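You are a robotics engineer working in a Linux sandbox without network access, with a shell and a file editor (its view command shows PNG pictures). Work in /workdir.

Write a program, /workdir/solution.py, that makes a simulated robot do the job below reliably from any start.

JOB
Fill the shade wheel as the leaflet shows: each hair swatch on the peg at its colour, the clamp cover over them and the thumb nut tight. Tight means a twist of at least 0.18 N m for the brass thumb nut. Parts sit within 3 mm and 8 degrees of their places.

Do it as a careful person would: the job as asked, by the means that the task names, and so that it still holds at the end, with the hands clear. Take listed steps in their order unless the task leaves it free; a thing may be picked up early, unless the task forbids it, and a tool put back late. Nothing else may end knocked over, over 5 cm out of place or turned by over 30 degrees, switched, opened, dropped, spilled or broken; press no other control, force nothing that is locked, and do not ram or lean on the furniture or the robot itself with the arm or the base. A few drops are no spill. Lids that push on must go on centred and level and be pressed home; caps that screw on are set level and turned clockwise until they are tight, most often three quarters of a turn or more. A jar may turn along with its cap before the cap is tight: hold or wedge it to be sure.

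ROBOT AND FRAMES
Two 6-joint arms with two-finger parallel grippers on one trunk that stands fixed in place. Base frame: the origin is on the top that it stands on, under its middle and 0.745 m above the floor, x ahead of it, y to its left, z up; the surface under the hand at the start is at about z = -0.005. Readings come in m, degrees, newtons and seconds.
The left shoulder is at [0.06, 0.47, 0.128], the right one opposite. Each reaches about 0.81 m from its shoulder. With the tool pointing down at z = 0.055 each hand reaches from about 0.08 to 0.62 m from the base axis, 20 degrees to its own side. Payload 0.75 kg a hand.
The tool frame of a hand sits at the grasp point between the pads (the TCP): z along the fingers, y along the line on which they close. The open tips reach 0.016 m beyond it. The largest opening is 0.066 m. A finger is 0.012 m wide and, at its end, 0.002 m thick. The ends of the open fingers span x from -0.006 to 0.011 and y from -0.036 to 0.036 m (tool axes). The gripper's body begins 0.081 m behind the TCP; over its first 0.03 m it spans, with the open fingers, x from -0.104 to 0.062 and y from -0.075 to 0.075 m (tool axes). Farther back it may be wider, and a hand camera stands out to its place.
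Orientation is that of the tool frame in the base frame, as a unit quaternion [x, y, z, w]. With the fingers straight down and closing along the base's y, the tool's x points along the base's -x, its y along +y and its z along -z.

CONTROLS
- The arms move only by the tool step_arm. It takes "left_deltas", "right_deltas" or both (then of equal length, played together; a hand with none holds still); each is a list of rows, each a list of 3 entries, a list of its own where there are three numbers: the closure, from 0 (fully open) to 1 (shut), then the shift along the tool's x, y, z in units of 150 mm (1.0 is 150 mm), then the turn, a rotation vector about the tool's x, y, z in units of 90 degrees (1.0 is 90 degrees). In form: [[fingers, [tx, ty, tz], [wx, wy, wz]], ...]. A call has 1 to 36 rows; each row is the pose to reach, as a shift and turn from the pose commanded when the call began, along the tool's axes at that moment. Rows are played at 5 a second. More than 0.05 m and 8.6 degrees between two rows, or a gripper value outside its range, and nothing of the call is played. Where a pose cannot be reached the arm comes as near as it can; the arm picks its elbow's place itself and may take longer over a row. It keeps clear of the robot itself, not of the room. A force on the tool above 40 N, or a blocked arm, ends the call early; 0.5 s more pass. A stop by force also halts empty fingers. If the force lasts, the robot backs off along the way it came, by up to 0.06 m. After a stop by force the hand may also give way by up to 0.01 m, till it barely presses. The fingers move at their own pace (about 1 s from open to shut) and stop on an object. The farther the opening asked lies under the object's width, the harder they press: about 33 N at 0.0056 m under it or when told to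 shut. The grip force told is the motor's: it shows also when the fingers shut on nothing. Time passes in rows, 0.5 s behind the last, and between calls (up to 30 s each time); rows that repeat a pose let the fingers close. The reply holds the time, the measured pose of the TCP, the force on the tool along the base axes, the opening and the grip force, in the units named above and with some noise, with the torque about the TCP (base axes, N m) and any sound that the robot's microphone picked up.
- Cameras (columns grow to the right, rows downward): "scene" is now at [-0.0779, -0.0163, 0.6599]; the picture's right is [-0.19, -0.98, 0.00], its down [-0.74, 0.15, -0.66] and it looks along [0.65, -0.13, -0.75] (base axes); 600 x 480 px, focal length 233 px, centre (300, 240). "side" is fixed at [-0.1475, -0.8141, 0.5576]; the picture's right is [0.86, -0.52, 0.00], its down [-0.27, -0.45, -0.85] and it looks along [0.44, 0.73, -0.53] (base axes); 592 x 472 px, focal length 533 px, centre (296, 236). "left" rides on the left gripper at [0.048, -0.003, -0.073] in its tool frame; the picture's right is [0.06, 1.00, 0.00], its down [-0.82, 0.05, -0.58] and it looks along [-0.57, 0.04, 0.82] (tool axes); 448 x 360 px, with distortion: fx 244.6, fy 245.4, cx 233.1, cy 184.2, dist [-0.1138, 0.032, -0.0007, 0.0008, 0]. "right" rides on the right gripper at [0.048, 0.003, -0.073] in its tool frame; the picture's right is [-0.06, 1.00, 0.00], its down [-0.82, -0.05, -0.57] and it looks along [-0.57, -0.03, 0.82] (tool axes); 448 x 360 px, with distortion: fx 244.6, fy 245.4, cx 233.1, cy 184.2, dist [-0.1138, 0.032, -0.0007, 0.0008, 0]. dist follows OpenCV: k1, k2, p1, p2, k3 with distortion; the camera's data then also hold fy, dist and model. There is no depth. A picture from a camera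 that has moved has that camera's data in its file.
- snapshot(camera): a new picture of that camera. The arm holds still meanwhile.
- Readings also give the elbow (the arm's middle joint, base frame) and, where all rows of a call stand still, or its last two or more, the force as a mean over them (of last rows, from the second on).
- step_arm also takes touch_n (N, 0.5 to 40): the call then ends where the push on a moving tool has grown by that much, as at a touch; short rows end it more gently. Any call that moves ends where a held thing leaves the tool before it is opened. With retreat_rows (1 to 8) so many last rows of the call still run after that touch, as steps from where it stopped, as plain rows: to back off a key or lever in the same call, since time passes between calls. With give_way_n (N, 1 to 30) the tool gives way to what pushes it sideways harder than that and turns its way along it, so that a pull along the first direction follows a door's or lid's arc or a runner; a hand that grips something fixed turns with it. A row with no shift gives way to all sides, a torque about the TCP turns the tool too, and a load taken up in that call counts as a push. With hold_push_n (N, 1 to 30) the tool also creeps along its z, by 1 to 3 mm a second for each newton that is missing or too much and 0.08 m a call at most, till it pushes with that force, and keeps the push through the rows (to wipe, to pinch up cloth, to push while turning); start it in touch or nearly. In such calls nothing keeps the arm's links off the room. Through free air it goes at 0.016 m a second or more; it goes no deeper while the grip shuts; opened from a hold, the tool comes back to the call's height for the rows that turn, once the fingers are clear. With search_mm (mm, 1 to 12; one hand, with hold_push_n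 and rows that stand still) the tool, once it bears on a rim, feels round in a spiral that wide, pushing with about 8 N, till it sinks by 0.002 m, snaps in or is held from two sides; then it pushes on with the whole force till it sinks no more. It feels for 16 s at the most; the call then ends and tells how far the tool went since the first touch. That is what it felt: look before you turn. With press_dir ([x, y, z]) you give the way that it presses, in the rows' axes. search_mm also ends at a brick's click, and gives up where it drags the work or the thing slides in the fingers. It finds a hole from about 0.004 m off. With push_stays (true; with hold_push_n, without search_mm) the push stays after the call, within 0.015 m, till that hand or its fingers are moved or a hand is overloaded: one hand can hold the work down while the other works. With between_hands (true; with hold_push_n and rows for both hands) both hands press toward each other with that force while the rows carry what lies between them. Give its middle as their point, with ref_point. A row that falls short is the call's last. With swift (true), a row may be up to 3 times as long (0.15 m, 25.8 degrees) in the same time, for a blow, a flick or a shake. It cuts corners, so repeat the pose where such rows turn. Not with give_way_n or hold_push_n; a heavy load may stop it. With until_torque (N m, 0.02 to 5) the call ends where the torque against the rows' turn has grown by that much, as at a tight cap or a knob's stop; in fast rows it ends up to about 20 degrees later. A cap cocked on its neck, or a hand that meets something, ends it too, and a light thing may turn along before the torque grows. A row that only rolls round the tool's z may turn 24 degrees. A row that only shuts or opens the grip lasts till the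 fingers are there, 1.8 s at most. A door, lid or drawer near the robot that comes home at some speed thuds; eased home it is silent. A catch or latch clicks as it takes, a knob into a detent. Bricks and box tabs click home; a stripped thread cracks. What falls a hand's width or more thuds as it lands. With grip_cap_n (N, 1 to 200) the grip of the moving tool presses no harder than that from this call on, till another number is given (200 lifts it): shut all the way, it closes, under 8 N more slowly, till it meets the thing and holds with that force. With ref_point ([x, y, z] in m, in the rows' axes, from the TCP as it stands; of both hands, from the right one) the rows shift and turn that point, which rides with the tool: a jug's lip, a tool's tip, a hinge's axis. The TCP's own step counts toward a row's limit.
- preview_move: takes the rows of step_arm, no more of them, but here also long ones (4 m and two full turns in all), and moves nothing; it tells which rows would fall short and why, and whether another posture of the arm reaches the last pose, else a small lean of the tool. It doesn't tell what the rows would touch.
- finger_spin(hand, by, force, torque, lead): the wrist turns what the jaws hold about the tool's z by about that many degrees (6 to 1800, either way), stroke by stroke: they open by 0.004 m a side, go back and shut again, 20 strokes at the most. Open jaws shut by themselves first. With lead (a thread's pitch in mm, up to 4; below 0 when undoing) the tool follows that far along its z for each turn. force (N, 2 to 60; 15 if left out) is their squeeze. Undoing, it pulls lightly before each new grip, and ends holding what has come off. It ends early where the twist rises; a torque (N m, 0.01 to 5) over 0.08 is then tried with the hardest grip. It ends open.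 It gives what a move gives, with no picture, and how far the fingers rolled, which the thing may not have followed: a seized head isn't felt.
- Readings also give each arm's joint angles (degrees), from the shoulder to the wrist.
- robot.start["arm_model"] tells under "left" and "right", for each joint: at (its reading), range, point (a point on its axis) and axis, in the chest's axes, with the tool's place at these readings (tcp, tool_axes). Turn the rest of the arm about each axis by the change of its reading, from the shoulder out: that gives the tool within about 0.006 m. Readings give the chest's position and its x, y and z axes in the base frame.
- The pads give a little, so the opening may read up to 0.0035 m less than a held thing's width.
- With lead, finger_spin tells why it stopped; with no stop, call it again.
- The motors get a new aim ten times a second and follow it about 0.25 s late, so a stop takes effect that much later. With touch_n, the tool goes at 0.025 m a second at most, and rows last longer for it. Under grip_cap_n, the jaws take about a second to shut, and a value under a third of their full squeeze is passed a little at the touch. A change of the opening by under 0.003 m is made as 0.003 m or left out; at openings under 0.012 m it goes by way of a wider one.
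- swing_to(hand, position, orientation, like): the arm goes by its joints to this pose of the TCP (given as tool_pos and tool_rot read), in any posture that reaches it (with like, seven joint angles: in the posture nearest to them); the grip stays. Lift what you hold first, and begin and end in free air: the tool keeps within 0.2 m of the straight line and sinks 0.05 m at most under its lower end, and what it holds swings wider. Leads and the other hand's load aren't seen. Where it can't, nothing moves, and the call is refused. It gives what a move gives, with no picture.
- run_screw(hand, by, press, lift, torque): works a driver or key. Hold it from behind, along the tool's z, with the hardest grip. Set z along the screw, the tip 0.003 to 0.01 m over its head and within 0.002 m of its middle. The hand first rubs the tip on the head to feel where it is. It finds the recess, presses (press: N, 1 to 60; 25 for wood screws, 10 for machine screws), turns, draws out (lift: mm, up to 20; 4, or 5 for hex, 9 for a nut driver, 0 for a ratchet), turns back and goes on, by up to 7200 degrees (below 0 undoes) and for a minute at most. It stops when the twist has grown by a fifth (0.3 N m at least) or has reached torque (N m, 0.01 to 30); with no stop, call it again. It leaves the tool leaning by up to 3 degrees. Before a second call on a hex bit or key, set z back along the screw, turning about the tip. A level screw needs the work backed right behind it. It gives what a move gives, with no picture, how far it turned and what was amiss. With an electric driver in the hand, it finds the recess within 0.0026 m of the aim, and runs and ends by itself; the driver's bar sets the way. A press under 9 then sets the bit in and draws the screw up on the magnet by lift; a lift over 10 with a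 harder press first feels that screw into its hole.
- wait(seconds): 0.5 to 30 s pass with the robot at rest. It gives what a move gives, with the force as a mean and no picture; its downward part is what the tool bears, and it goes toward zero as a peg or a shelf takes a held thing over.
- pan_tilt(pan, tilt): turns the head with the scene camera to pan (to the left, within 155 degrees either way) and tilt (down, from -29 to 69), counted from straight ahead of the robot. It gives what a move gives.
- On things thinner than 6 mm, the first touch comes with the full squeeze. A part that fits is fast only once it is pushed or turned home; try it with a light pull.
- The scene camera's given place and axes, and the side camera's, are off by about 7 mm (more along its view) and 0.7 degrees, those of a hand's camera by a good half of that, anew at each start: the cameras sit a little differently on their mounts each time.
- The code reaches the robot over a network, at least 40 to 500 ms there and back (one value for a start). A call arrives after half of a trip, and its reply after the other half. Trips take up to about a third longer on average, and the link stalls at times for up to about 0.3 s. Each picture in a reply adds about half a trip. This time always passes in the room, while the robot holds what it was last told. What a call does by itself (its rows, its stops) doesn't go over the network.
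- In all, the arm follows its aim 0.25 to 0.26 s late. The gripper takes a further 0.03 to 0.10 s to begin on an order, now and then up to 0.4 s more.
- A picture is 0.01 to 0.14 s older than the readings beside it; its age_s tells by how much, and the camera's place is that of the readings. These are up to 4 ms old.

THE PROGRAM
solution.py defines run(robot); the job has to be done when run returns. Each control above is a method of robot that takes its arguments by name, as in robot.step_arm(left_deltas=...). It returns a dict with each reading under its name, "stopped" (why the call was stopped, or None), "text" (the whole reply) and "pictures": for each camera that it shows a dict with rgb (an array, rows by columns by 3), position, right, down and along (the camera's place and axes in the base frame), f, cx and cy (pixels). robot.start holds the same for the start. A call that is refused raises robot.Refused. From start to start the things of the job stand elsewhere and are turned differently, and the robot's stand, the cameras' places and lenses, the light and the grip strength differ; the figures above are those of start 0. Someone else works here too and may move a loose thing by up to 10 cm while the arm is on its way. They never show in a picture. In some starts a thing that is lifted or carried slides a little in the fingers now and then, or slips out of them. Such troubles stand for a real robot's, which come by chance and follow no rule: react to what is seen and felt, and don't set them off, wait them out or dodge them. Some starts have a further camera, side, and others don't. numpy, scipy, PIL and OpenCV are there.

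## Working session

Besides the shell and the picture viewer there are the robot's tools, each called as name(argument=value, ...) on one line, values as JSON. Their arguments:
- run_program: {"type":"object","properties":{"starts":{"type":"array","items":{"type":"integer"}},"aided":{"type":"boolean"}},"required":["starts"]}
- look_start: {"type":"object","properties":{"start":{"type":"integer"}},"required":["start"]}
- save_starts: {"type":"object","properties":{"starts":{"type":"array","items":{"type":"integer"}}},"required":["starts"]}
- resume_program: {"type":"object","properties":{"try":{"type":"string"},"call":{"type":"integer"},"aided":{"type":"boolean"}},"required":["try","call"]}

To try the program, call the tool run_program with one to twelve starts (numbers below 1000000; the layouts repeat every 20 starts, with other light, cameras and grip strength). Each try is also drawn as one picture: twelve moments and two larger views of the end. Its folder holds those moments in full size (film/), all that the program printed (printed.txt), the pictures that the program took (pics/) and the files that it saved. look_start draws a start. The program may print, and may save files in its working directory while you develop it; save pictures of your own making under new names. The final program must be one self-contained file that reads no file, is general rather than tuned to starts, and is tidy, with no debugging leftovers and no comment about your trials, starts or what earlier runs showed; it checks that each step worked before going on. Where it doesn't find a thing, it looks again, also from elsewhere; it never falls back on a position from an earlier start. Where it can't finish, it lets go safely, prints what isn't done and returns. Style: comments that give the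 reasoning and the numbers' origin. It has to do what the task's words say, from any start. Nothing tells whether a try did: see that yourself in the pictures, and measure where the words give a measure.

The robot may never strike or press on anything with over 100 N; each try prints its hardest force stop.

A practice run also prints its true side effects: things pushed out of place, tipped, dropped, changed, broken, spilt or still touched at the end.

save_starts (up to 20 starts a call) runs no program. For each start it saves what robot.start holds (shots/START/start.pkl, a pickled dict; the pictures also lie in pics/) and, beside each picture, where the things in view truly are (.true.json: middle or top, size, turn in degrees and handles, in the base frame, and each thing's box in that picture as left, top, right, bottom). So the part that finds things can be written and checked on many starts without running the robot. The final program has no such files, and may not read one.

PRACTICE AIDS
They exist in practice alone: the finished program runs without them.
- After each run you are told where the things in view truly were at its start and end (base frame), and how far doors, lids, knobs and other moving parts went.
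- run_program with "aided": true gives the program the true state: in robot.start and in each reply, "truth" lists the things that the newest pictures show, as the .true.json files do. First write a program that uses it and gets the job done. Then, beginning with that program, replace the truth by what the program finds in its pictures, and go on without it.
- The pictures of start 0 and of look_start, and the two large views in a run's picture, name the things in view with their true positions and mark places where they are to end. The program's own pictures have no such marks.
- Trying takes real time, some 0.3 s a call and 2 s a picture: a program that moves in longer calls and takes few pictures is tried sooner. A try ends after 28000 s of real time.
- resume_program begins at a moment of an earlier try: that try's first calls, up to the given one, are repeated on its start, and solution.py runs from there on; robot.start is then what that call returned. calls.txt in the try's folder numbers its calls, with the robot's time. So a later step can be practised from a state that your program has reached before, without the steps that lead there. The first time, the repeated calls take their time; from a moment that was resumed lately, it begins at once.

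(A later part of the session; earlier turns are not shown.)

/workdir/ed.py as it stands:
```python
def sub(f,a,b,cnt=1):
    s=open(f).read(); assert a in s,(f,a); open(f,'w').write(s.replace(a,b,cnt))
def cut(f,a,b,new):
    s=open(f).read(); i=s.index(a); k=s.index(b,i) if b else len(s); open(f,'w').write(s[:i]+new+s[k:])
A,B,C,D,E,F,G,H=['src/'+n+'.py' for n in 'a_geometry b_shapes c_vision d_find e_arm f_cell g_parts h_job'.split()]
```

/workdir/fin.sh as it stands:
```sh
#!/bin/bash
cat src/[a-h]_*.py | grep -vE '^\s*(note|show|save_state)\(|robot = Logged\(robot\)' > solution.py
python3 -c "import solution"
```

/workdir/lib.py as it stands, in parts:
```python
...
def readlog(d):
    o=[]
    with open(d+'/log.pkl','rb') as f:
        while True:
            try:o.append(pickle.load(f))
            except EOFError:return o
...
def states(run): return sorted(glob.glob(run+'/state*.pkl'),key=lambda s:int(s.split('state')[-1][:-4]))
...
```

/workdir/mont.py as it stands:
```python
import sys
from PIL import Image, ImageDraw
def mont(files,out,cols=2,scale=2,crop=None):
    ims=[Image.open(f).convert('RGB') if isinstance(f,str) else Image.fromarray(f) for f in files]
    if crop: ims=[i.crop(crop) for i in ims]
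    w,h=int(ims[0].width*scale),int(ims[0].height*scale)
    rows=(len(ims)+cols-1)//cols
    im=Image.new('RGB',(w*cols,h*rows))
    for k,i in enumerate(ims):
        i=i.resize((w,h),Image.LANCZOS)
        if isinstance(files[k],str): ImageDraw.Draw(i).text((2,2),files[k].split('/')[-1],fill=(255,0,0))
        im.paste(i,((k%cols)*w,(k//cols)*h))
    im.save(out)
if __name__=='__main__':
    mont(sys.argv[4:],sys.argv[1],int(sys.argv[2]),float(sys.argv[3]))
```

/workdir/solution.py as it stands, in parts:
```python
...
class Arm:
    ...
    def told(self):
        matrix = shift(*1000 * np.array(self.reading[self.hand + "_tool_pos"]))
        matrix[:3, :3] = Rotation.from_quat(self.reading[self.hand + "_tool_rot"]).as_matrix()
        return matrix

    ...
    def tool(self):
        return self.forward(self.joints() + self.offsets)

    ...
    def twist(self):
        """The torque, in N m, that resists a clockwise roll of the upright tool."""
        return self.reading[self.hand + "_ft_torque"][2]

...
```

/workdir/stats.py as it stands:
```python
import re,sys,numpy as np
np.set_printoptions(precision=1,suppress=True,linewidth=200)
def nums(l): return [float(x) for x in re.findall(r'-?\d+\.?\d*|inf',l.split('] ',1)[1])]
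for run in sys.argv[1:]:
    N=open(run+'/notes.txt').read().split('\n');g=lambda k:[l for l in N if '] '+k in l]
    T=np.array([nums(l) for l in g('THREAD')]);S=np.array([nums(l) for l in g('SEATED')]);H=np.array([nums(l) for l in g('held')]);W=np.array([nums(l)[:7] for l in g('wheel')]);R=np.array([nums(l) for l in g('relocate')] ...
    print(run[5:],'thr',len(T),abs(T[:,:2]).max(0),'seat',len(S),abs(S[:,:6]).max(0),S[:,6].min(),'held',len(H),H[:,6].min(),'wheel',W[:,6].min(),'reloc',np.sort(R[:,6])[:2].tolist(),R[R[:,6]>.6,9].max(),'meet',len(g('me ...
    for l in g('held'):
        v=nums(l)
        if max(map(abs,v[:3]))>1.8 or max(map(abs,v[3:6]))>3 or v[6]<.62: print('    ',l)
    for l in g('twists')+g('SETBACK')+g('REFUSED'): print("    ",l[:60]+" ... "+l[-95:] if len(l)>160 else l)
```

```bash
cd /workdir && for s in 41 42 43 44 45 46; do tr '\n' ' ' < runs/034_start$s/notes.txt | grep -o "twists [^]]*\]" | awk '{printf "free %s:", $2; for(i=NF-13;i<=NF;i++) printf " %s",$i; print ""}'; done; python3 stats.py runs/034_start4* 2>&1 | tail -20 | cut -c1-200; ./fin.sh; grep -nE "note\(|show\(|save_state|Logged|pickle|open\(|truth" solution.py
```

```text
free -30.50: 0.09 0.07 0.02 0.10 0.08 0.06 0.13 0.04 0.05 0.02 0.15 0.23 0.43 0.40]
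free -26.65: 0.10 0.05 0.10 0.02 0.01 0.09 0.07 0.07 0.06 0.06 0.06 0.13 0.35 0.35]
free -46.64: 0.04 0.12 0.09 0.12 0.01 0.00 0.15 0.26 0.30 0.23 0.19 0.26 0.39 0.33]
free -14.72: 0.14 0.10 0.10 0.11 0.11 0.16 0.10 0.14 0.22 0.20 0.28 0.28 0.33 0.34]
free -62.36: 0.09 0.10 0.09 0.24 0.31 0.28 0.29 0.29 0.29 0.25 0.12 0.18 0.35 0.37]
free -52.45: 0.08 0.03 0.11 0.09 0.03 0.04 0.06 0.02 0.02 0.10 0.31 0.27 0.35 0.35]
034_start41 thr 15 [0.8 0.6] seat 27 [0.5 0.5 2.8 1.4 3.5 1.4] 0.85 held 65 0.78 wheel 0.82 reloc [0.79, 0.85] 1.98 meet 3 at 108 sight 12 stops 0
     [575 677s] twists -30.50 [0.00 0.00 0.06 0.04 0.02 0.09 0.07 0.02 0.10 0.08 0.06 0.13 0.04 0.05 0.02 0.15 0.23 0.43 0.40]
034_start42 thr 14 [0.7 0.7] seat 27 [0.7 0.5 2.2 1.  4.  0.9] 0.77 held 62 0.78 wheel 0.85 reloc [0.8, 0.84] 9.59 meet 3 at 77 sight 12 stops 0
     [71 118s] held [-1.04  0.07  2.05 -0.03  0.91  0.05] 0.87 28 33 10.80
     [545 747s] twists -26.65 [0.00 0.00 0.06 0.06 0.10 0.05 0.10 0.02 0.01 0.09 0.07 0.07 0.06 0.06 0.06 0.13 0.35 0.35]
034_start43 thr 14 [0.9 0.8] seat 27 [0.4 0.3 2.2 0.8 4.  1.5] 0.74 held 62 0.79 wheel 0.72 reloc [0.69, 0.72] 2.22 meet 3 at 88 sight 12 stops 0
     [144 230s] held [-0.39 -0.01 -0.16 -0.07  3.80  0.29] 0.86 32 33 10.80
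     [225 336s] held [-0.07  0.05 -0.15  0.01  3.11 -0.38] 0.89 33 33 10.80
     [279 404s] held [-0.42 -0.18  0.07 -0.06 -3.42 -0.38] 0.89 32 33 10.80
     [281 405s] held [ 0.32  0.17 -0.13 -0.04  3.26  0.33] 0.87 39 37 10.80
     [377 534s] held [-0.23 -0.01 -0.30  0.09  4.51  0.40] 0.82 37 35 10.80
     [548 788s] twists -46.64 [ 0.00  0.00 -0.01  0.02 -0.03  0.0 ... 0.11  0.10  0.04  0.12  0.09  0.12  0.01  0.00  0.15  0.26  0.30  0.23  0.19  0.26  0.39  0.33]
034_start44 thr 14 [1.  0.5] seat 27 [0.5 0.4 2.2 1.1 2.6 0.7] 0.75 held 60 0.79 wheel 0.81 reloc [0.79, 0.82] 1.45 meet 2 at 87 sight 12 stops 0
     [538 789s] twists -14.72 [ 0.00  0.00  0.08  0.15  0.10  0.08 -0.05 -0.01  0.14  0.10  0.10  0.11  0.11  0.16  0.10  0.14  0.22  0.20  0.28  0.28  0.33  0.34]
034_start45 thr 14 [0.7 0.6] seat 27 [0.4 0.5 2.5 1.1 4.  0.7] 0.84 held 64 0.81 wheel 0.84 reloc [0.71, 0.82] 1.71 meet 3 at 90 sight 12 stops 0
     [560 748s] twists -62.36 [0.00 0.00 0.08 0.09 0.02 0.03 0.07 ... 0.08 0.15 0.11 0.10 0.06 0.09 0.10 0.09 0.24 0.31 0.28 0.29 0.29 0.29 0.25 0.12 0.18 0.35 0.37]
034_start46 thr 15 [0.6 0.9] seat 27 [0.5 0.4 2.1 0.7 3.9 0.9] 0.72 held 59 0.8 wheel 0.87 reloc [0.8, 0.8] 2.63 meet 0 at 91 sight 12 stops 0
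     [504 599s] twists -52.45 [ 0.00  0.00  0.02 -0.01  0.01  0.00  0.06  0.08  0.03  0.11  0.09  0.03  0.04  0.06  0.02  0.02  0.10  0.31  0.27  0.35  0.35]
```

View /workdir/runs/034_start44/film.png

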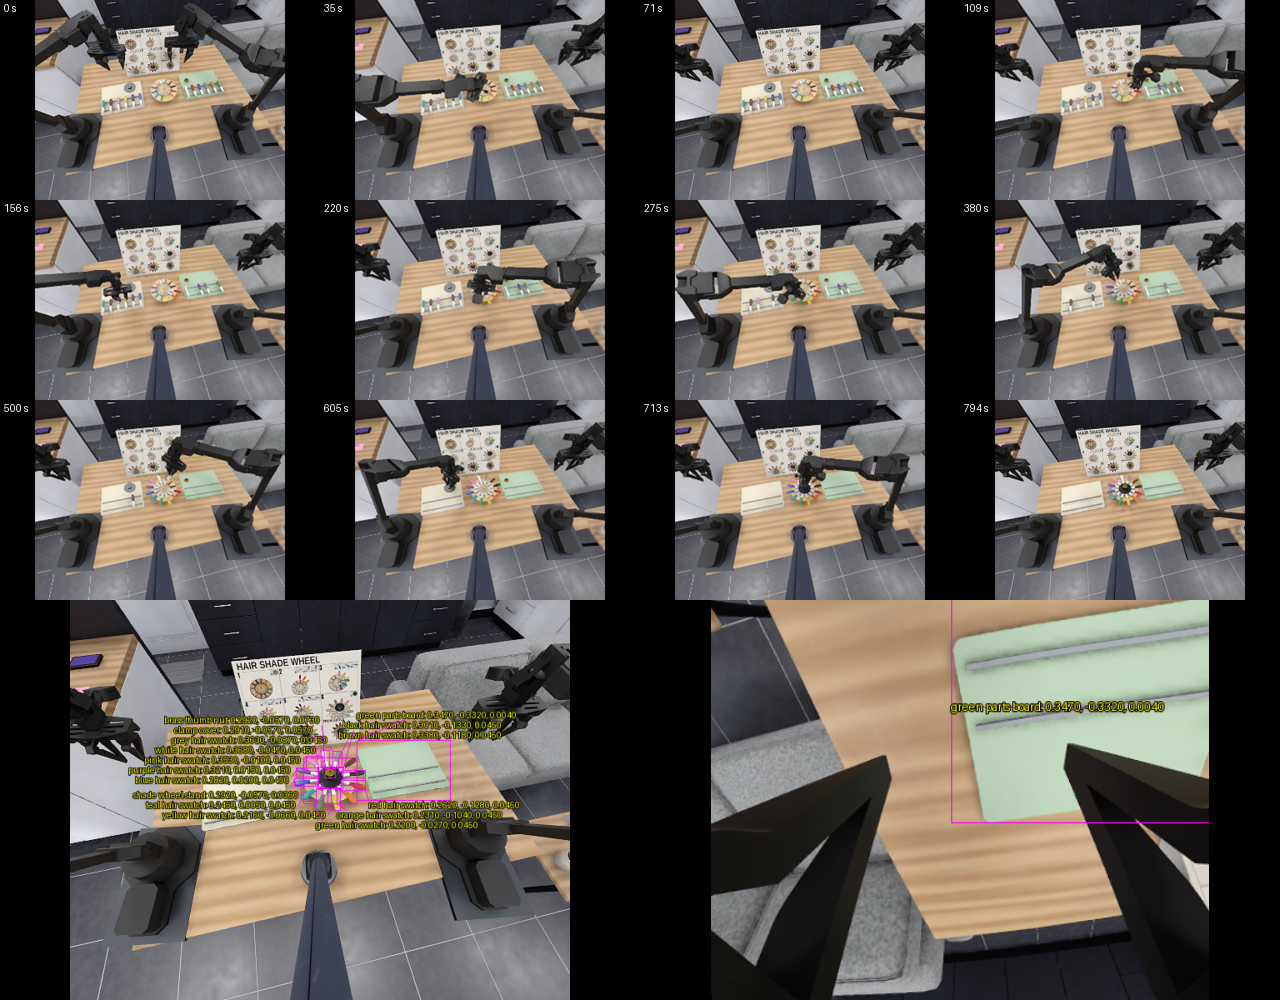

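```bash
cd /workdir && cat > tw.py <<'E'
from lib import *
import sys
for run in sys.argv[1:]:
    L=readlog(run);n0=int(states(run)[-1].split('state')[-1][:-4]);fw=[];bk=[];prev=None
    for n,k,r in L[n0:]:
        if n!='step_arm' or isinstance(r,str): continue
        h='left' if 'left_deltas' in k else 'right';row=k[h+'_deltas'][-1]
        T=np.array(r[h+'_ft_torque']);z=Rotation.from_quat(r[h+'_tool_rot']).as_matrix()[:,2]
        if abs(row[2][2])>0.03 and norm(row[1])<1e-6 and norm(row[2][:2])<1e-6:
            (fw if row[0]==1 else bk).append((T[2],-T@z,row[2][2]*90,norm(T[:2]),r[h+'_joint angles'][6],norm(r[h+'_contact_force'][:2])))
    fw=np.array(fw);bk=np.array(bk)
    print(run[-7:],'back',bk[:,:2].mean(0),bk[:,:2].std(0),'running',fw[:9,:2].mean(0),fw[:9,:2].std(0),'lat',fw[-1,[3,5]])
    print('   axis',fw[-13:,1],'\n   step',abs(np.diff(fw[-14:,4])).round().astype(int))
E
python3 tw.py runs/034_start4* runs/026_start*
```

```text
start41 back [-0.02 -0.01] [0.04 0.02] running [0.06 0.07] [0.03 0.02] lat [ 0.35 33.94]
   axis [0.09 0.05 0.07 0.05 0.09 0.10 0.09 0.09 0.07 0.20 0.24 0.39 0.36] 
   step [  0   0 235  18  18  18  18  18  18  18  18   4   4]
start42 back [-0.01 -0.01] [0.03 0.03] running [0.06 0.06] [0.03 0.03] lat [0.30 0.54]
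   axis [0.06 0.11 0.02 0.00 0.08 0.06 0.06 0.06 0.07 0.07 0.13 0.35 0.36] 
   step [  0   0   0 234  18  18  18  18  18  18  18  18   4]
start43 back [-0.02 -0.02] [0.02 0.02] running [0.05 0.05] [0.05 0.05] lat [0.25 2.78]
   axis [0.11 0.08 0.12 0.01 0.01 0.15 0.26 0.30 0.24 0.20 0.27 0.39 0.33] 
   step [18 18 18 18 18 17 18  4  4  4  4  4  4]
start44 back [-0.01 -0.01] [0.03 0.03] running [0.08 0.08] [0.06 0.04] lat [0.35 6.51]
   axis [0.10 0.08 0.10 0.13 0.13 0.07 0.11 0.18 0.16 0.25 0.24 0.29 0.31] 
   step [18 18 18 18 18  4  4 17  4  4  4  4  4]
start45 back [-0.02 -0.02] [0.03 0.02] running [0.08 0.07] [0.04 0.03] lat [0.11 0.78]
   axis [0.09 0.10 0.25 0.29 0.24 0.27 0.31 0.31 0.28 0.12 0.18 0.32 0.36] 
   step [18 18 18  4  4  4  4  4  4  4  4  3  4]
start46 back [-0.00 -0.00] [0.02 0.02] running [0.04 0.05] [0.04 0.03] lat [0.38 8.99]
   axis [0.02 0.10 0.08 0.04 0.05 0.07 0.03 0.03 0.12 0.31 0.28 0.35 0.36] 
   step [234  18  18  18  18  18  18  18  18  18   4   4   4]
start35 back [-0.04 -0.04] [0.02 0.02] running [0.05 0.05] [0.03 0.03] lat [ 0.45 14.96]
   axis [0.05 0.03 0.01 0.02 0.04 0.03 0.04 0.08 0.06 0.20 0.27 0.33 0.33] 
   step [  0 235  18  18  18  18  18  18  18  18   4   4   4]
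start37 back [-0.01 -0.01] [0.02 0.02] running [0.05 0.05] [0.03 0.03] lat [0.09 3.76]
   axis [0.05 0.08 0.10 0.07 0.07 0.10 0.17 0.23 0.27 0.29 0.26 0.30 0.29] 
   step [18 18 18 18 18 18 18  4  4  4  4  4  4]
start38 back [-0.02 -0.01] [0.03 0.02] running [0.09 0.08] [0.03 0.03] lat [ 0.47 17.37]
   axis [0.12 0.08 0.12 0.10 0.08 0.09 0.09 0.07 0.04 0.14 0.28 0.33 0.37] 
   step [  0   0 232  18  18  18  18  18  18  18  17   4   4]
start39 back [-0.01 -0.01] [0.03 0.04] running [0.06 0.06] [0.03 0.03] lat [0.38 2.31]
   axis [0.07 0.06 0.08 0.08 0.02 0.05 0.09 0.14 0.27 0.29 0.27 0.33 0.34] 
   step [18 18 18 18 18 18 18 17 17  4  4  4  4]
start40 back [0.01 0.01] [0.02 0.02] running [0.05 0.04] [0.03 0.03] lat [0.15 5.00]
   axis [0.01 0.03 0.04 0.05 0.06 0.03 0.21 0.21 0.29 0.25 0.27 0.33 0.33] 
   step [18 18 18 18 18 18 18  4  4  4  4  4  4]
start48 back [-0.02 -0.02] [0.02 0.02] running [0.05 0.05] [0.03 0.03] lat [ 0.15 17.62]
   axis [0.04 0.02 0.04 0.10 0.08 0.10 0.06 0.05 0.09 0.14 0.29 0.40 0.36] 
   step [  0   0 233  18  18  18  18  18  18  18  17   4   4]
```

```bash
cd /workdir && python3 - <<'E'
from ed import *
sub(E,'''resists a clockwise roll of the upright tool."""
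        return self.reading[self.hand + "_ft_torque"][2]''','''resists a clockwise roll of the tool."""
        return -np.dot(self.reading[self.hand + "_ft_torque"], self.told()[:3, 2])''')
E
./fin.sh; md5sum solution.py
```

```text
7a94fcf66c23c057cee9f9eaf72bc85d  solution.py
```

run_program(starts=[1047,2049,3050,4051,5052,6053,7054,8055,9056,10057,11058,12059])

```text
start 1047: the program ran to its end; ended at 784 s after 551 calls; force stops 0; side effects: none; picture: runs/035_start1047/film.png
truly, at the start (base frame, m): shade wheel stand middle [0.347, -0.013, 0.031], turned 23.0 degrees; red hair swatch middle [0.305, -0.269, 0.009], turned 12.0 degrees; orange hair swatch middle [0.337, -0.416, 0.009], turned 12.0 degrees; yellow hair swatch middle [0.255, 0.253, 0.009], turned 6.0 degrees; green hair swatch middle [0.347, -0.464, 0.009], turned 12.0 degrees; teal hair swatch middle [0.24, 0.402, 0.009], turned 6.0 degrees; blue hair swatch middle [0.265, 0.153, 0.009], turned 6.0 degrees; purple hair swatch middle [0.315, -0.318, 0.009], turned 12.0 degrees; pink hair swatch middle [0.25, 0.302, 0.009], turned 6.0 degrees; white hair swatch middle [0.294, -0.22, 0.009], turned 12.0 degrees; grey hair swatch middle [0.326, -0.367, 0.009], turned 12.0 degrees; brown hair swatch middle [0.245, 0.352, 0.009], turned 6.0 degrees; black hair swatch middle [0.26, 0.203, 0.009], turned 6.0 degrees; clamp cover middle [0.393, 0.256, 0.006], turned -13.0 degrees; brass thumb nut middle [0.403, -0.304, 0.006], turned -89.0 degrees; cream parts board middle [0.306, 0.283, -0.002], turned -84.0 degrees
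truly, at the end (base frame, m): shade wheel stand middle [0.347, -0.016, 0.031], turned 19.0 degrees; red hair swatch middle [0.322, 0.056, 0.04], turned 110.0 degrees; orange hair swatch middle [0.361, 0.06, 0.04], turned 80.0 degrees; yellow hair swatch middle [0.398, 0.042, 0.04], turned 50.0 degrees; green hair swatch middle [0.42, 0.008, 0.04], turned 19.0 degrees; teal hair swatch middle [0.422, -0.032, 0.04], turned -12.0 degrees; blue hair swatch middle [0.405, -0.067, 0.04], turned -41.0 degrees; purple hair swatch middle [0.371, -0.089, 0.04], turned -71.0 degrees; pink hair swatch middle [0.331, -0.091, 0.04], turned -101.0 degrees; white hair swatch middle [0.295, -0.073, 0.04], turned -132.0 degrees; grey hair swatch middle [0.273, -0.04, 0.04], turned -162.0 degrees; brown hair swatch middle [0.271, 0.0, 0.04], turned 168.0 degrees; black hair swatch middle [0.289, 0.035, 0.04], turned 138.0 degrees; clamp cover middle [0.347, -0.016, 0.051], turned -24.0 degrees; brass thumb nut middle [0.347, -0.016, 0.067], turned 173.0 degrees; green parts board middle [0.373, -0.331, -0.002], turned -78.0 degrees
thumb nut: it isn't where it was
Done: the wheel is filled and clamped tight.

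start 2049: the program ran to its end; ended at 622 s after 558 calls; force stops 0; side effects: none; picture: runs/035_start2049/film.png
truly, at the start (base frame, m): shade wheel stand middle [0.301, 0.055, 0.035], turned 107.0 degrees; red hair swatch middle [0.248, -0.153, 0.013], turned -9.0 degrees; orange hair swatch middle [0.225, -0.301, 0.013], turned -9.0 degrees; yellow hair swatch middle [0.303, 0.357, 0.013], turned -10.0 degrees; green hair swatch middle [0.217, -0.35, 0.013], turned -9.0 degrees; teal hair swatch middle [0.328, 0.505, 0.013], turned -10.0 degrees; blue hair swatch middle [0.286, 0.258, 0.013], turned -10.0 degrees; purple hair swatch middle [0.241, -0.202, 0.013], turned -9.0 degrees; pink hair swatch middle [0.311, 0.406, 0.013], turned -10.0 degrees; white hair swatch middle [0.256, -0.103, 0.013], turned -9.0 degrees; grey hair swatch middle [0.233, -0.251, 0.013], turned -9.0 degrees; brown hair swatch middle [0.32, 0.455, 0.013], turned -10.0 degrees; black hair swatch middle [0.294, 0.308, 0.013], turned -10.0 degrees; clamp cover middle [0.429, 0.313, 0.01], turned 141.0 degrees; brass thumb nut middle [0.364, -0.186, 0.01], turned -99.0 degrees; cream parts board middle [0.359, 0.372, 0.002], turned -100.0 degrees
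truly, at the end (base frame, m): shade wheel stand middle [0.299, 0.057, 0.035], turned 101.0 degrees; red hair swatch middle [0.223, 0.043, 0.044], turned -169.0 degrees; orange hair swatch middle [0.226, 0.083, 0.044], turned 160.0 degrees; yellow hair swatch middle [0.248, 0.115, 0.044], turned 131.0 degrees; green hair swatch middle [0.285, 0.133, 0.044], turned 101.0 degrees; teal hair swatch middle [0.323, 0.13, 0.044], turned 71.0 degrees; blue hair swatch middle [0.357, 0.107, 0.044], turned 41.0 degrees; purple hair swatch middle [0.374, 0.072, 0.044], turned 11.0 degrees; pink hair swatch middle [0.372, 0.032, 0.044], turned -18.0 degrees; white hair swatch middle [0.349, -0.001, 0.044], turned -49.0 degrees; grey hair swatch middle [0.313, -0.019, 0.044], turned -79.0 degrees; brown hair swatch middle [0.274, -0.016, 0.044], turned -109.0 degrees; black hair swatch middle [0.241, 0.007, 0.044], turned -139.0 degrees; clamp cover middle [0.299, 0.058, 0.056], turned 91.0 degrees; brass thumb nut middle [0.299, 0.057, 0.072], turned 74.0 degrees; cream parts board middle [0.359, 0.372, 0.002], turned -100.0 degrees
Done: the wheel is filled and clamped tight.

start 3050: the program ran to its end; ended at 783 s after 554 calls; force stops 0; side effects: none; picture: runs/035_start3050/film.png
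truly, at the start (base frame, m): shade wheel stand middle [0.315, 0.013, 0.034], turned -12.0 degrees; red hair swatch middle [0.236, -0.236, 0.012], turned 0.0 degrees; orange hair swatch middle [0.236, -0.386, 0.012], turned 0.0 degrees; yellow hair swatch middle [0.228, 0.289, 0.012], turned -9.0 degrees; green hair swatch middle [0.236, -0.436, 0.012], turned 0.0 degrees; teal hair swatch middle [0.251, 0.438, 0.012], turned -9.0 degrees; blue hair swatch middle [0.212, 0.191, 0.012], turned -9.0 degrees; purple hair swatch middle [0.236, -0.286, 0.012], turned 0.0 degrees; pink hair swatch middle [0.235, 0.339, 0.012], turned -9.0 degrees; white hair swatch middle [0.236, -0.186, 0.012], turned 0.0 degrees; grey hair swatch middle [0.236, -0.336, 0.012], turned 0.0 degrees; brown hair swatch middle [0.243, 0.388, 0.012], turned -9.0 degrees; black hair swatch middle [0.22, 0.24, 0.012], turned -9.0 degrees; clamp cover middle [0.34, 0.237, 0.009], turned -99.0 degrees; brass thumb nut middle [0.342, -0.223, 0.009], turned 163.0 degrees; shade wheel leaflet middle [0.573, -0.008, 0.128], turned -91.0 degrees
truly, at the end (base frame, m): shade wheel stand middle [0.319, 0.017, 0.034], turned -20.0 degrees; red hair swatch middle [0.346, 0.089, 0.043], turned 69.0 degrees; orange hair swatch middle [0.378, 0.066, 0.043], turned 38.0 degrees; yellow hair swatch middle [0.394, 0.03, 0.043], turned 10.0 degrees; green hair swatch middle [0.391, -0.009, 0.043], turned -19.0 degrees; teal hair swatch middle [0.367, -0.043, 0.043], turned -52.0 degrees; blue hair swatch middle [0.331, -0.059, 0.043], turned -82.0 degrees; purple hair swatch middle [0.291, -0.055, 0.043], turned -111.0 degrees; pink hair swatch middle [0.258, -0.032, 0.043], turned -142.0 degrees; white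 hair swatch middle [0.243, 0.004, 0.043], turned -170.0 degrees; grey hair swatch middle [0.247, 0.044, 0.043], turned 159.0 degrees; brown hair swatch middle [0.27, 0.077, 0.043], turned 128.0 degrees; black hair swatch middle [0.306, 0.093, 0.043], turned 98.0 degrees; clamp cover middle [0.318, 0.017, 0.055], turned -168.0 degrees; brass thumb nut middle [0.319, 0.017, 0.077], turned 176.0 degrees; green parts board middle [0.289, -0.311, 0.002], turned -90.0 degrees
Done: the wheel is filled and clamped tight.

start 4051: the program ran to its end; ended at 739 s after 610 calls; force stops 0; side effects: none; picture: runs/035_start4051/film.png
truly, at the start (base frame, m): shade wheel stand middle [0.36, -0.078, 0.033], turned -89.0 degrees; red hair swatch middle [0.285, -0.274, 0.011], turned 2.0 degrees; orange hair swatch middle [0.291, -0.424, 0.011], turned 2.0 degrees; yellow hair swatch middle [0.297, 0.237, 0.011], turned -1.0 degrees; green hair swatch middle [0.293, -0.474, 0.011], turned 2.0 degrees; teal hair swatch middle [0.299, 0.387, 0.011], turned -1.0 degrees; blue hair swatch middle [0.296, 0.137, 0.011], turned -1.0 degrees; purple hair swatch middle [0.287, -0.324, 0.011], turned 2.0 degrees; pink hair swatch middle [0.298, 0.287, 0.011], turned -1.0 degrees; white hair swatch middle [0.283, -0.224, 0.011], turned 2.0 degrees; grey hair swatch middle [0.289, -0.374, 0.011], turned 2.0 degrees; brown hair swatch middle [0.298, 0.337, 0.011], turned -1.0 degrees; black hair swatch middle [0.297, 0.187, 0.011], turned -1.0 degrees; clamp cover middle [0.409, 0.155, 0.008], turned -167.0 degrees; brass thumb nut middle [0.377, -0.318, 0.008], turned 3.0 degrees; cream parts board middle [0.35, 0.261, 0.001], turned -91.0 degrees
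truly, at the end (base frame, m): shade wheel stand middle [0.361, -0.084, 0.033], turned -99.0 degrees; red hair swatch middle [0.438, -0.094, 0.042], turned -7.0 degrees; orange hair swatch middle [0.421, -0.132, 0.042], turned -39.0 degrees; yellow hair swatch middle [0.389, -0.156, 0.042], turned -69.0 degrees; green hair swatch middle [0.349, -0.16, 0.042], turned -99.0 degrees; teal hair swatch middle [0.313, -0.144, 0.042], turned -129.0 degrees; blue hair swatch middle [0.29, -0.111, 0.042], turned -159.0 degrees; purple hair swatch middle [0.285, -0.072, 0.042], turned 171.0 degrees; pink hair swatch middle [0.301, -0.036, 0.042], turned 141.0 degrees; white hair swatch middle [0.334, -0.012, 0.042], turned 111.0 degrees; grey hair swatch middle [0.372, -0.008, 0.042], turned 82.0 degrees; brown hair swatch middle [0.409, -0.023, 0.042], turned 52.0 degrees; black hair swatch middle [0.433, -0.056, 0.042], turned 21.0 degrees; clamp cover middle [0.361, -0.083, 0.054], turned -115.0 degrees; brass thumb nut middle [0.361, -0.084, 0.07], turned -7.0 degrees; green parts board middle [0.341, -0.347, 0.001], turned -88.0 degrees
Done: the wheel is filled and clamped tight.

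start 5052: the program ran to its end; ended at 704 s after 578 calls; force stops 0; side effects: none; picture: runs/035_start5052/film.png
truly, at the start (base frame, m): shade wheel stand middle [0.323, 0.03, 0.031], turned -105.0 degrees; red hair swatch middle [0.21, -0.171, 0.009], turned -12.0 degrees; orange hair swatch middle [0.178, -0.318, 0.009], turned -12.0 degrees; yellow hair swatch middle [0.285, 0.355, 0.009], turned -12.0 degrees; green hair swatch middle [0.168, -0.367, 0.009], turned -12.0 degrees; teal hair swatch middle [0.316, 0.501, 0.009], turned -12.0 degrees; blue hair swatch middle [0.264, 0.257, 0.009], turned -12.0 degrees; purple hair swatch middle [0.199, -0.22, 0.009], turned -12.0 degrees; pink hair swatch middle [0.295, 0.404, 0.009], turned -12.0 degrees; white hair swatch middle [0.22, -0.122, 0.009], turned -12.0 degrees; grey hair swatch middle [0.189, -0.269, 0.009], turned -12.0 degrees; brown hair swatch middle [0.305, 0.453, 0.009], turned -12.0 degrees; black hair swatch middle [0.275, 0.306, 0.009], turned -12.0 degrees; clamp cover middle [0.383, 0.278, 0.006], turned -24.0 degrees; brass thumb nut middle [0.309, -0.171, 0.006], turned -126.0 degrees; shade wheel leaflet middle [0.537, -0.014, 0.124], turned -101.0 degrees
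truly, at the end (base frame, m): shade wheel stand middle [0.322, 0.03, 0.031], turned -107.0 degrees; red hair swatch middle [0.396, 0.007, 0.04], turned -17.0 degrees; orange hair swatch middle [0.375, -0.027, 0.04], turned -47.0 degrees; yellow hair swatch middle [0.339, -0.045, 0.04], turned -78.0 degrees; green hair swatch middle [0.3, -0.044, 0.04], turned -107.0 degrees; teal hair swatch middle [0.265, -0.022, 0.04], turned -138.0 degrees; blue hair swatch middle [0.247, 0.013, 0.04], turned -167.0 degrees; purple hair swatch middle [0.249, 0.053, 0.04], turned 163.0 degrees; pink hair swatch middle [0.27, 0.087, 0.04], turned 132.0 degrees; white hair swatch middle [0.306, 0.105, 0.04], turned 103.0 degrees; grey hair swatch middle [0.345, 0.104, 0.04], turned 72.0 degrees; brown hair swatch middle [0.379, 0.082, 0.04], turned 42.0 degrees; black hair swatch middle [0.397, 0.046, 0.04], turned 12.0 degrees; clamp cover middle [0.322, 0.03, 0.051], turned -57.0 degrees; brass thumb nut middle [0.322, 0.03, 0.067], turned 51.0 degrees; cream parts board middle [0.342, 0.368, -0.002], turned -102.0 degrees
Done: the wheel is filled and clamped tight.

start 6053: the program ran to its end; ended at 559 s after 516 calls; force stops 0; side effects: none; picture: runs/035_start6053/film.png
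truly, at the start (base frame, m): shade wheel stand middle [0.299, -0.014, 0.036], turned 78.0 degrees; red hair swatch middle [0.287, -0.251, 0.014], turned 7.0 degrees; orange hair swatch middle [0.307, -0.4, 0.014], turned 7.0 degrees; yellow hair swatch middle [0.244, 0.262, 0.014], turned 2.0 degrees; green hair swatch middle [0.313, -0.449, 0.014], turned 7.0 degrees; teal hair swatch middle [0.239, 0.412, 0.014], turned 2.0 degrees; blue hair swatch middle [0.247, 0.162, 0.014], turned 2.0 degrees; purple hair swatch middle [0.294, -0.3, 0.014], turned 7.0 degrees; pink hair swatch middle [0.242, 0.312, 0.014], turned 2.0 degrees; white hair swatch middle [0.281, -0.201, 0.014], turned 7.0 degrees; grey hair swatch middle [0.3, -0.35, 0.014], turned 7.0 degrees; brown hair swatch middle [0.241, 0.362, 0.014], turned 2.0 degrees; black hair swatch middle [0.246, 0.212, 0.014], turned 2.0 degrees; clamp cover middle [0.372, 0.192, 0.011], turned -116.0 degrees; brass thumb nut middle [0.414, -0.204, 0.011], turned 58.0 degrees; cream parts board middle [0.296, 0.289, 0.004], turned -88.0 degrees
truly, at the end (base frame, m): shade wheel stand middle [0.299, -0.016, 0.036], turned 74.0 degrees; red hair swatch middle [0.225, 0.004, 0.045], turned 164.0 degrees; orange hair swatch middle [0.245, 0.039, 0.045], turned 134.0 degrees; yellow hair swatch middle [0.279, 0.058, 0.045], turned 104.0 degrees; green hair swatch middle [0.319, 0.058, 0.045], turned 75.0 degrees; teal hair swatch middle [0.353, 0.038, 0.045], turned 44.0 degrees; blue hair swatch middle [0.373, 0.003, 0.045], turned 15.0 degrees; purple hair swatch middle [0.373, -0.036, 0.045], turned -15.0 degrees; pink hair swatch middle [0.353, -0.072, 0.045], turned -45.0 degrees; white hair swatch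 middle [0.317, -0.092, 0.045], turned -77.0 degrees; grey hair swatch middle [0.277, -0.091, 0.045], turned -106.0 degrees; brown hair swatch middle [0.243, -0.07, 0.045], turned -137.0 degrees; black hair swatch middle [0.224, -0.035, 0.045], turned -166.0 degrees; clamp cover middle [0.299, -0.017, 0.057], turned -76.0 degrees; brass thumb nut middle [0.299, -0.016, 0.073], turned -30.0 degrees; green parts board middle [0.35, -0.318, 0.004], turned -83.0 degrees
clamp cover: stopped in row 7 (left hand): the held thing left the tool; the commanded pose is now the measured one
Done: the wheel is filled and clamped tight.

start 7054: the program ran to its end; ended at 596 s after 517 calls; force stops 0; side effects: none; picture: runs/035_start7054/film.png
truly, at the start (base frame, m): shade wheel stand middle [0.265, -0.026, 0.035], turned -79.0 degrees; red hair swatch middle [0.288, -0.251, 0.013], turned 2.0 degrees; orange hair swatch middle [0.294, -0.401, 0.013], turned 2.0 degrees; yellow hair swatch middle [0.269, 0.237, 0.013], turned 7.0 degrees; green hair swatch middle [0.296, -0.451, 0.013], turned 2.0 degrees; teal hair swatch middle [0.252, 0.386, 0.013], turned 7.0 degrees; blue hair swatch middle [0.28, 0.137, 0.013], turned 7.0 degrees; purple hair swatch middle [0.29, -0.301, 0.013], turned 2.0 degrees; pink hair swatch middle [0.263, 0.286, 0.013], turned 7.0 degrees; white hair swatch middle [0.286, -0.201, 0.013], turned 2.0 degrees; grey hair swatch middle [0.292, -0.351, 0.013], turned 2.0 degrees; brown hair swatch middle [0.258, 0.336, 0.013], turned 7.0 degrees; black hair swatch middle [0.275, 0.187, 0.013], turned 7.0 degrees; clamp cover middle [0.391, 0.215, 0.01], turned -83.0 degrees; brass thumb nut middle [0.382, -0.242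, 0.01], turned 79.0 degrees; cream parts board middle [0.319, 0.267, 0.003], turned -83.0 degrees
truly, at the end (base frame, m): shade wheel stand middle [0.268, -0.031, 0.035], turned -87.0 degrees; red hair swatch middle [0.345, -0.027, 0.044], turned 3.0 degrees; orange hair swatch middle [0.336, -0.066, 0.044], turned -27.0 degrees; yellow hair swatch middle [0.31, -0.095, 0.044], turned -57.0 degrees; green hair swatch middle [0.272, -0.108, 0.044], turned -87.0 degrees; teal hair swatch middle [0.233, -0.1, 0.044], turned -118.0 degrees; blue hair swatch middle [0.204, -0.074, 0.044], turned -147.0 degrees; purple hair swatch middle [0.191, -0.035, 0.044], turned -177.0 degrees; pink hair swatch middle [0.199, 0.004, 0.044], turned 152.0 degrees; white hair swatch middle [0.226, 0.034, 0.044], turned 123.0 degrees; grey hair swatch middle [0.264, 0.046, 0.044], turned 93.0 degrees; brown hair swatch middle [0.302, 0.038, 0.044], turned 63.0 degrees; black hair swatch middle [0.333, 0.011, 0.044], turned 33.0 degrees; clamp cover middle [0.268, -0.032, 0.056], turned -111.0 degrees; brass thumb nut middle [0.268, -0.031, 0.072], turned 68.0 degrees; green parts board middle [0.344, -0.324, 0.003], turned -88.0 degrees
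Done: the wheel is filled and clamped tight.

start 8055: the program ran to its end; ended at 612 s after 535 calls; force stops 0; side effects: none; picture: runs/035_start8055/film.png
truly, at the start (base frame, m): shade wheel stand middle [0.279, -0.04, 0.039], turned 26.0 degrees; red hair swatch middle [0.298, -0.273, 0.017], turned 5.0 degrees; orange hair swatch middle [0.311, -0.423, 0.017], turned 5.0 degrees; yellow hair swatch middle [0.236, 0.25, 0.017], turned -1.0 degrees; green hair swatch middle [0.316, -0.473, 0.017], turned 5.0 degrees; teal hair swatch middle [0.238, 0.4, 0.017], turned -1.0 degrees; blue hair swatch middle [0.234, 0.15, 0.017], turned -1.0 degrees; purple hair swatch middle [0.302, -0.323, 0.017], turned 5.0 degrees; pink hair swatch middle [0.236, 0.3, 0.017], turned -1.0 degrees; white hair swatch middle [0.294, -0.224, 0.017], turned 5.0 degrees; grey hair swatch middle [0.307, -0.373, 0.017], turned 5.0 degrees; brown hair swatch middle [0.237, 0.35, 0.017], turned -1.0 degrees; black hair swatch middle [0.235, 0.2, 0.017], turned -1.0 degrees; clamp cover middle [0.354, 0.213, 0.014], turned -91.0 degrees; brass thumb nut middle [0.428, -0.248, 0.014], turned 8.0 degrees; shade wheel leaflet middle [0.574, 0.038, 0.133], turned -88.0 degrees
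truly, at the end (base frame, m): shade wheel stand middle [0.277, -0.038, 0.039], turned 20.0 degrees; red hair swatch middle [0.25, 0.034, 0.048], turned 110.0 degrees; orange hair swatch middle [0.29, 0.038, 0.048], turned 80.0 degrees; yellow hair swatch middle [0.326, 0.021, 0.048], turned 51.0 degrees; green hair swatch middle [0.349, -0.011, 0.048], turned 20.0 degrees; teal hair swatch middle [0.352, -0.052, 0.048], turned -10.0 degrees; blue hair swatch middle [0.336, -0.088, 0.048], turned -40.0 degrees; purple hair swatch middle [0.303, -0.111, 0.048], turned -70.0 degrees; pink hair swatch middle [0.263, -0.114, 0.048], turned -100.0 degrees; white hair swatch middle [0.227, -0.097, 0.048], turned -130.0 degrees; grey hair swatch middle [0.204, -0.065, 0.048], turned -160.0 degrees; brown hair swatch middle [0.201, -0.025, 0.048], turned 170.0 degrees; black hair swatch middle [0.217, 0.011, 0.048], turned 140.0 degrees; clamp cover middle [0.276, -0.039, 0.06], turned -129.0 degrees; brass thumb nut middle [0.277, -0.038, 0.076], turned 7.0 degrees; green parts board middle [0.357, -0.343, 0.006], turned -85.0 degrees
Done: the wheel is filled and clamped tight.

start 9056: the program ran to its end; ended at 586 s after 502 calls; force stops 0; side effects: none; picture: runs/035_start9056/film.png
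truly, at the start (base frame, m): shade wheel stand middle [0.256, -0.028, 0.035], turned -116.0 degrees; red hair swatch middle [0.225, -0.264, 0.013], turned 1.0 degrees; orange hair swatch middle [0.228, -0.414, 0.013], turned 1.0 degrees; yellow hair swatch middle [0.222, 0.248, 0.013], turned -4.0 degrees; green hair swatch middle [0.229, -0.464, 0.013], turned 1.0 degrees; teal hair swatch middle [0.231, 0.398, 0.013], turned -4.0 degrees; blue hair swatch middle [0.215, 0.148, 0.013], turned -4.0 degrees; purple hair swatch middle [0.226, -0.314, 0.013], turned 1.0 degrees; pink hair swatch middle [0.225, 0.298, 0.013], turned -4.0 degrees; white hair swatch middle [0.224, -0.214, 0.013], turned 1.0 degrees; grey hair swatch middle [0.227, -0.364, 0.013], turned 1.0 degrees; brown hair swatch middle [0.228, 0.348, 0.013], turned -4.0 degrees; black hair swatch middle [0.219, 0.198, 0.013], turned -4.0 degrees; clamp cover middle [0.357, 0.216, 0.01], turned -9.0 degrees; brass thumb nut middle [0.33, -0.294, 0.01], turned -43.0 degrees; shade wheel leaflet middle [0.523, -0.16, 0.129], turned -92.0 degrees
truly, at the end (base frame, m): shade wheel stand middle [0.256, -0.031, 0.035], turned -121.0 degrees; red hair swatch middle [0.321, -0.071, 0.044], turned -31.0 degrees; orange hair swatch middle [0.293, -0.098, 0.044], turned -61.0 degrees; yellow hair swatch middle [0.254, -0.108, 0.044], turned -91.0 degrees; green hair swatch middle [0.216, -0.097, 0.044], turned -121.0 degrees; teal hair swatch middle [0.188, -0.068, 0.044], turned -151.0 degrees; blue hair swatch middle [0.178, -0.03, 0.044], turned 179.0 degrees; purple hair swatch middle [0.19, 0.008, 0.044], turned 149.0 degrees; pink hair swatch middle [0.219, 0.037, 0.044], turned 118.0 degrees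; white hair swatch middle [0.258, 0.046, 0.044], turned 89.0 degrees; grey hair swatch middle [0.295, 0.035, 0.044], turned 59.0 degrees; brown hair swatch middle [0.323, 0.006, 0.044], turned 29.0 degrees; black hair swatch middle [0.333, -0.034, 0.044], turned -2.0 degrees; clamp cover middle [0.255, -0.032, 0.056], turned 19.0 degrees; brass thumb nut middle [0.256, -0.031, 0.072], turned -39.0 degrees; green parts board middle [0.28, -0.338, 0.002], turned -89.0 degrees
Done: the wheel is filled and clamped tight.

start 10057: the program ran to its end; ended at 572 s after 490 calls; force stops 0; side effects: none; picture: runs/035_start10057/film.png
truly, at the start (base frame, m): shade wheel stand middle [0.305, 0.016, 0.036], turned -88.0 degrees; red hair swatch middle [0.279, -0.187, 0.014], turned 1.0 degrees; orange hair swatch middle [0.282, -0.337, 0.014], turned 1.0 degrees; yellow hair swatch middle [0.255, 0.337, 0.014], turned -1.0 degrees; green hair swatch middle [0.284, -0.387, 0.014], turned 1.0 degrees; teal hair swatch middle [0.258, 0.487, 0.014], turned -1.0 degrees; blue hair swatch middle [0.253, 0.237, 0.014], turned -1.0 degrees; purple hair swatch middle [0.28, -0.237, 0.014], turned 1.0 degrees; pink hair swatch middle [0.256, 0.387, 0.014], turned -1.0 degrees; white hair swatch middle [0.277, -0.137, 0.014], turned 1.0 degrees; grey hair swatch middle [0.281, -0.287, 0.014], turned 1.0 degrees; brown hair swatch middle [0.257, 0.437, 0.014], turned -1.0 degrees; black hair swatch middle [0.254, 0.287, 0.014], turned -1.0 degrees; clamp cover middle [0.387, 0.284, 0.011], turned 75.0 degrees; brass thumb nut middle [0.408, -0.157, 0.011], turned 12.0 degrees; green parts board middle [0.333, -0.26, 0.003], turned -89.0 degrees
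truly, at the end (base frame, m): shade wheel stand middle [0.305, 0.017, 0.036], turned -90.0 degrees; red hair swatch middle [0.382, 0.016, 0.045], turned -1.0 degrees; orange hair swatch middle [0.371, -0.022, 0.045], turned -30.0 degrees; yellow hair swatch middle [0.342, -0.05, 0.045], turned -61.0 degrees; green hair swatch middle [0.304, -0.06, 0.045], turned -90.0 degrees; teal hair swatch middle [0.266, -0.049, 0.045], turned -121.0 degrees; blue hair swatch middle [0.238, -0.02, 0.045], turned -150.0 degrees; purple hair swatch middle [0.228, 0.018, 0.045], turned 179.0 degrees; pink hair swatch middle [0.239, 0.056, 0.045], turned 150.0 degrees; white hair swatch middle [0.267, 0.084, 0.045], turned 119.0 degrees; grey hair swatch middle [0.306, 0.094, 0.045], turned 90.0 degrees; brown hair swatch middle [0.344, 0.083, 0.045], turned 60.0 degrees; black hair swatch middle [0.372, 0.055, 0.045], turned 29.0 degrees; clamp cover middle [0.305, 0.016, 0.057], turned 47.0 degrees; brass thumb nut middle [0.305, 0.017, 0.073], turned -74.0 degrees; cream parts board middle [0.308, 0.361, 0.003], turned -91.0 degrees
Done: the wheel is filled and clamped tight.

start 11058: the program ran to its end; ended at 641 s after 544 calls; force stops 0; side effects: none; picture: runs/035_start11058/film.png
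truly, at the start (base frame, m): shade wheel stand middle [0.272, -0.044, 0.032], turned 178.0 degrees; red hair swatch middle [0.291, -0.269, 0.01], turned 2.0 degrees; orange hair swatch middle [0.296, -0.419, 0.01], turned 2.0 degrees; yellow hair swatch middle [0.272, 0.219, 0.01], turned 7.0 degrees; green hair swatch middle [0.298, -0.469, 0.01], turned 2.0 degrees; teal hair swatch middle [0.255, 0.368, 0.01], turned 7.0 degrees; blue hair swatch middle [0.284, 0.12, 0.01], turned 7.0 degrees; purple hair swatch middle [0.292, -0.319, 0.01], turned 2.0 degrees; pink hair swatch middle [0.267, 0.269, 0.01], turned 7.0 degrees; white hair swatch middle [0.289, -0.219, 0.01], turned 2.0 degrees; grey hair swatch middle [0.294, -0.369, 0.01], turned 2.0 degrees; brown hair swatch middle [0.261, 0.319, 0.01], turned 7.0 degrees; black hair swatch middle [0.278, 0.17, 0.01], turned 7.0 degrees; clamp cover middle [0.395, 0.198, 0.007], turned -83.0 degrees; brass thumb nut middle [0.4, -0.246, 0.007], turned -65.0 degrees; shade wheel leaflet middle [0.612, -0.01, 0.126], turned -90.0 degrees
truly, at the end (base frame, m): shade wheel stand middle [0.27, -0.045, 0.032], turned 171.0 degrees; red hair swatch middle [0.257, -0.121, 0.041], turned -99.0 degrees; orange hair swatch middle [0.221, -0.106, 0.041], turned -129.0 degrees; yellow hair swatch middle [0.198, -0.072, 0.041], turned -159.0 degrees; green hair swatch middle [0.194, -0.033, 0.041], turned 170.0 degrees; teal hair swatch middle [0.21, 0.003, 0.041], turned 141.0 degrees; blue hair swatch middle [0.242, 0.027, 0.041], turned 111.0 degrees; purple hair swatch middle [0.282, 0.031, 0.041], turned 81.0 degrees; pink hair swatch middle [0.318, 0.014, 0.041], turned 51.0 degrees; white hair swatch middle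 [0.342, -0.017, 0.041], turned 21.0 degrees; grey hair swatch middle [0.346, -0.057, 0.041], turned -9.0 degrees; brown hair swatch middle [0.329, -0.094, 0.041], turned -39.0 degrees; black hair swatch middle [0.298, -0.117, 0.041], turned -69.0 degrees; clamp cover middle [0.27, -0.046, 0.053], turned -47.0 degrees; brass thumb nut middle [0.27, -0.045, 0.069], turned -71.0 degrees; green parts board middle [0.346, -0.342, 0.0], turned -88.0 degrees
Done: the wheel is filled and clamped tight.

start 12059: the program ran to its end; ended at 647 s after 600 calls; force stops 0; side effects: none; picture: runs/035_start12059/film.png
truly, at the start (base frame, m): shade wheel stand middle [0.34, -0.025, 0.032], turned -14.0 degrees; red hair swatch middle [0.281, -0.253, 0.01], turned -7.0 degrees; orange hair swatch middle [0.264, -0.402, 0.01], turned -7.0 degrees; yellow hair swatch middle [0.293, 0.24, 0.01], turned -2.0 degrees; green hair swatch middle [0.258, -0.452, 0.01], turned -7.0 degrees; teal hair swatch middle [0.298, 0.39, 0.01], turned -2.0 degrees; blue hair swatch middle [0.289, 0.14, 0.01], turned -2.0 degrees; purple hair swatch middle [0.276, -0.303, 0.01], turned -7.0 degrees; pink hair swatch middle [0.295, 0.29, 0.01], turned -2.0 degrees; white hair swatch middle [0.287, -0.204, 0.01], turned -7.0 degrees; grey hair swatch middle [0.27, -0.353, 0.01], turned -7.0 degrees; brown hair swatch middle [0.296, 0.34, 0.01], turned -2.0 degrees; black hair swatch middle [0.291, 0.19, 0.01], turned -2.0 degrees; clamp cover middle [0.41, 0.2, 0.007], turned -92.0 degrees; brass thumb nut middle [0.399, -0.239, 0.007], turned 88.0 degrees; cream parts board middle [0.346, 0.263, 0.0], turned -92.0 degrees
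truly, at the end (base frame, m): shade wheel stand middle [0.344, -0.032, 0.032], turned -23.0 degrees; red hair swatch middle [0.373, 0.039, 0.041], turned 67.0 degrees; orange hair swatch middle [0.405, 0.015, 0.041], turned 37.0 degrees; yellow hair swatch middle [0.42, -0.023, 0.041], turned 7.0 degrees; green hair swatch middle [0.415, -0.063, 0.041], turned -23.0 degrees; teal hair swatch middle [0.39, -0.094, 0.041], turned -53.0 degrees; blue hair swatch middle [0.353, -0.109, 0.041], turned -83.0 degrees; purple hair swatch middle [0.314, -0.103, 0.041], turned -113.0 degrees; pink hair swatch middle [0.283, -0.079, 0.041], turned -143.0 degrees; white hair swatch middle [0.268, -0.042, 0.041], turned -173.0 degrees; grey hair swatch middle [0.273, -0.003, 0.041], turned 157.0 degrees; brown hair swatch middle [0.297, 0.029, 0.041], turned 127.0 degrees; black hair swatch middle [0.334, 0.044, 0.041], turned 97.0 degrees; clamp cover middle [0.345, -0.033, 0.053], turned -9.0 degrees; brass thumb nut middle [0.344, -0.032, 0.069], turned -86.0 degrees; green parts board middle [0.325, -0.334, 0.0], turned -97.0 degrees
Done: the wheel is filled and clamped tight.
```

```bash
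cd /workdir && ls runs/035_start3050; tail -75 runs/035_start3050/calls.txt | awk '{printf "%s:%s:%s ", $1,$2,substr($4,1,4)}'; echo; ls runs/035_start3050/pics/*.png | sort -V | tail -14 | xargs -n1 basename | tr '\n' ' '; python3 - <<'E'
import cv2,numpy as np,glob
fs=sorted(glob.glob('/workdir/runs/035_start3050/pics/*.png'))[-9:]
ims=[cv2.putText(cv2.resize(cv2.imread(f),(600,482),interpolation=cv2.INTER_CUBIC),f.split('/')[-1],(5,470),0,.7,(0,255,255),2) for f in fs]
cv2.imwrite('/tmp/a.png',np.vstack([np.hstack(ims[i:i+3]) for i in (0,3,6)]))
E
```

```text
calls.txt
film
film.png
pics
printed.txt
solution.py
480:684.4:step 481:684.8:snap 482:687.0:step 483:687.5:snap 484:689.4:step 485:691.0:step 486:691.4:snap 487:693.2:step 488:694.3:step 489:695.8:step 490:696.2:snap 491:699.2:step 492:702.4:swin 493:704.1:step 494:704.5:snap 495:705.9:step 496:706.4:snap 497:707.9:step 498:709.0:step 499:710.1:step 500:711.3:step 501:712.4:step 502:713.7:step 503:714.1:snap 504:715.5:step 505:716.6:step 506:718.0:step 507:719.7:step 508:720.2:snap 509:721.5:step 510:723.1:step 511:726.3:swin 512:728.7:swin 513:730.4:step 514:730.8:snap 515:733.6:step 516:735.0:step 517:736.1:step 518:737.3:step 519:738.8:step 520:741.1:step 521:742.3:swin 522:743.4:step 523:744.5:step 524:745.7:step 525:746.9:step 526:748.0:step 527:749.1:step 528:750.3:step 529:751.4:step 530:752.5:step 531:753.6:step 532:755.0:step 533:756.2:step 534:757.3:step 535:758.6:step 536:759.7:step 537:760.8:step 538:761.9:step 539:763.1:step 540:764.2:step 541:765.4:step 542:766.5:step 543:767.6:step 544:768.7:step 545:769.9:step 546:771.0:step 547:772.4:step 548:773.5:step 549:774.9:step 550:776.0:step 551:777.5:step 552:779.4:step 553:779.9:snap 554:783.0:swin 
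510_left.png 512_left.png 518_left.png 523_left.png 529_right.png 531_right.png 534_right.png 538_right.png 542_right.png 544_right.png 552_right.png 557_right.png 563_left.png 603_left.png 
```

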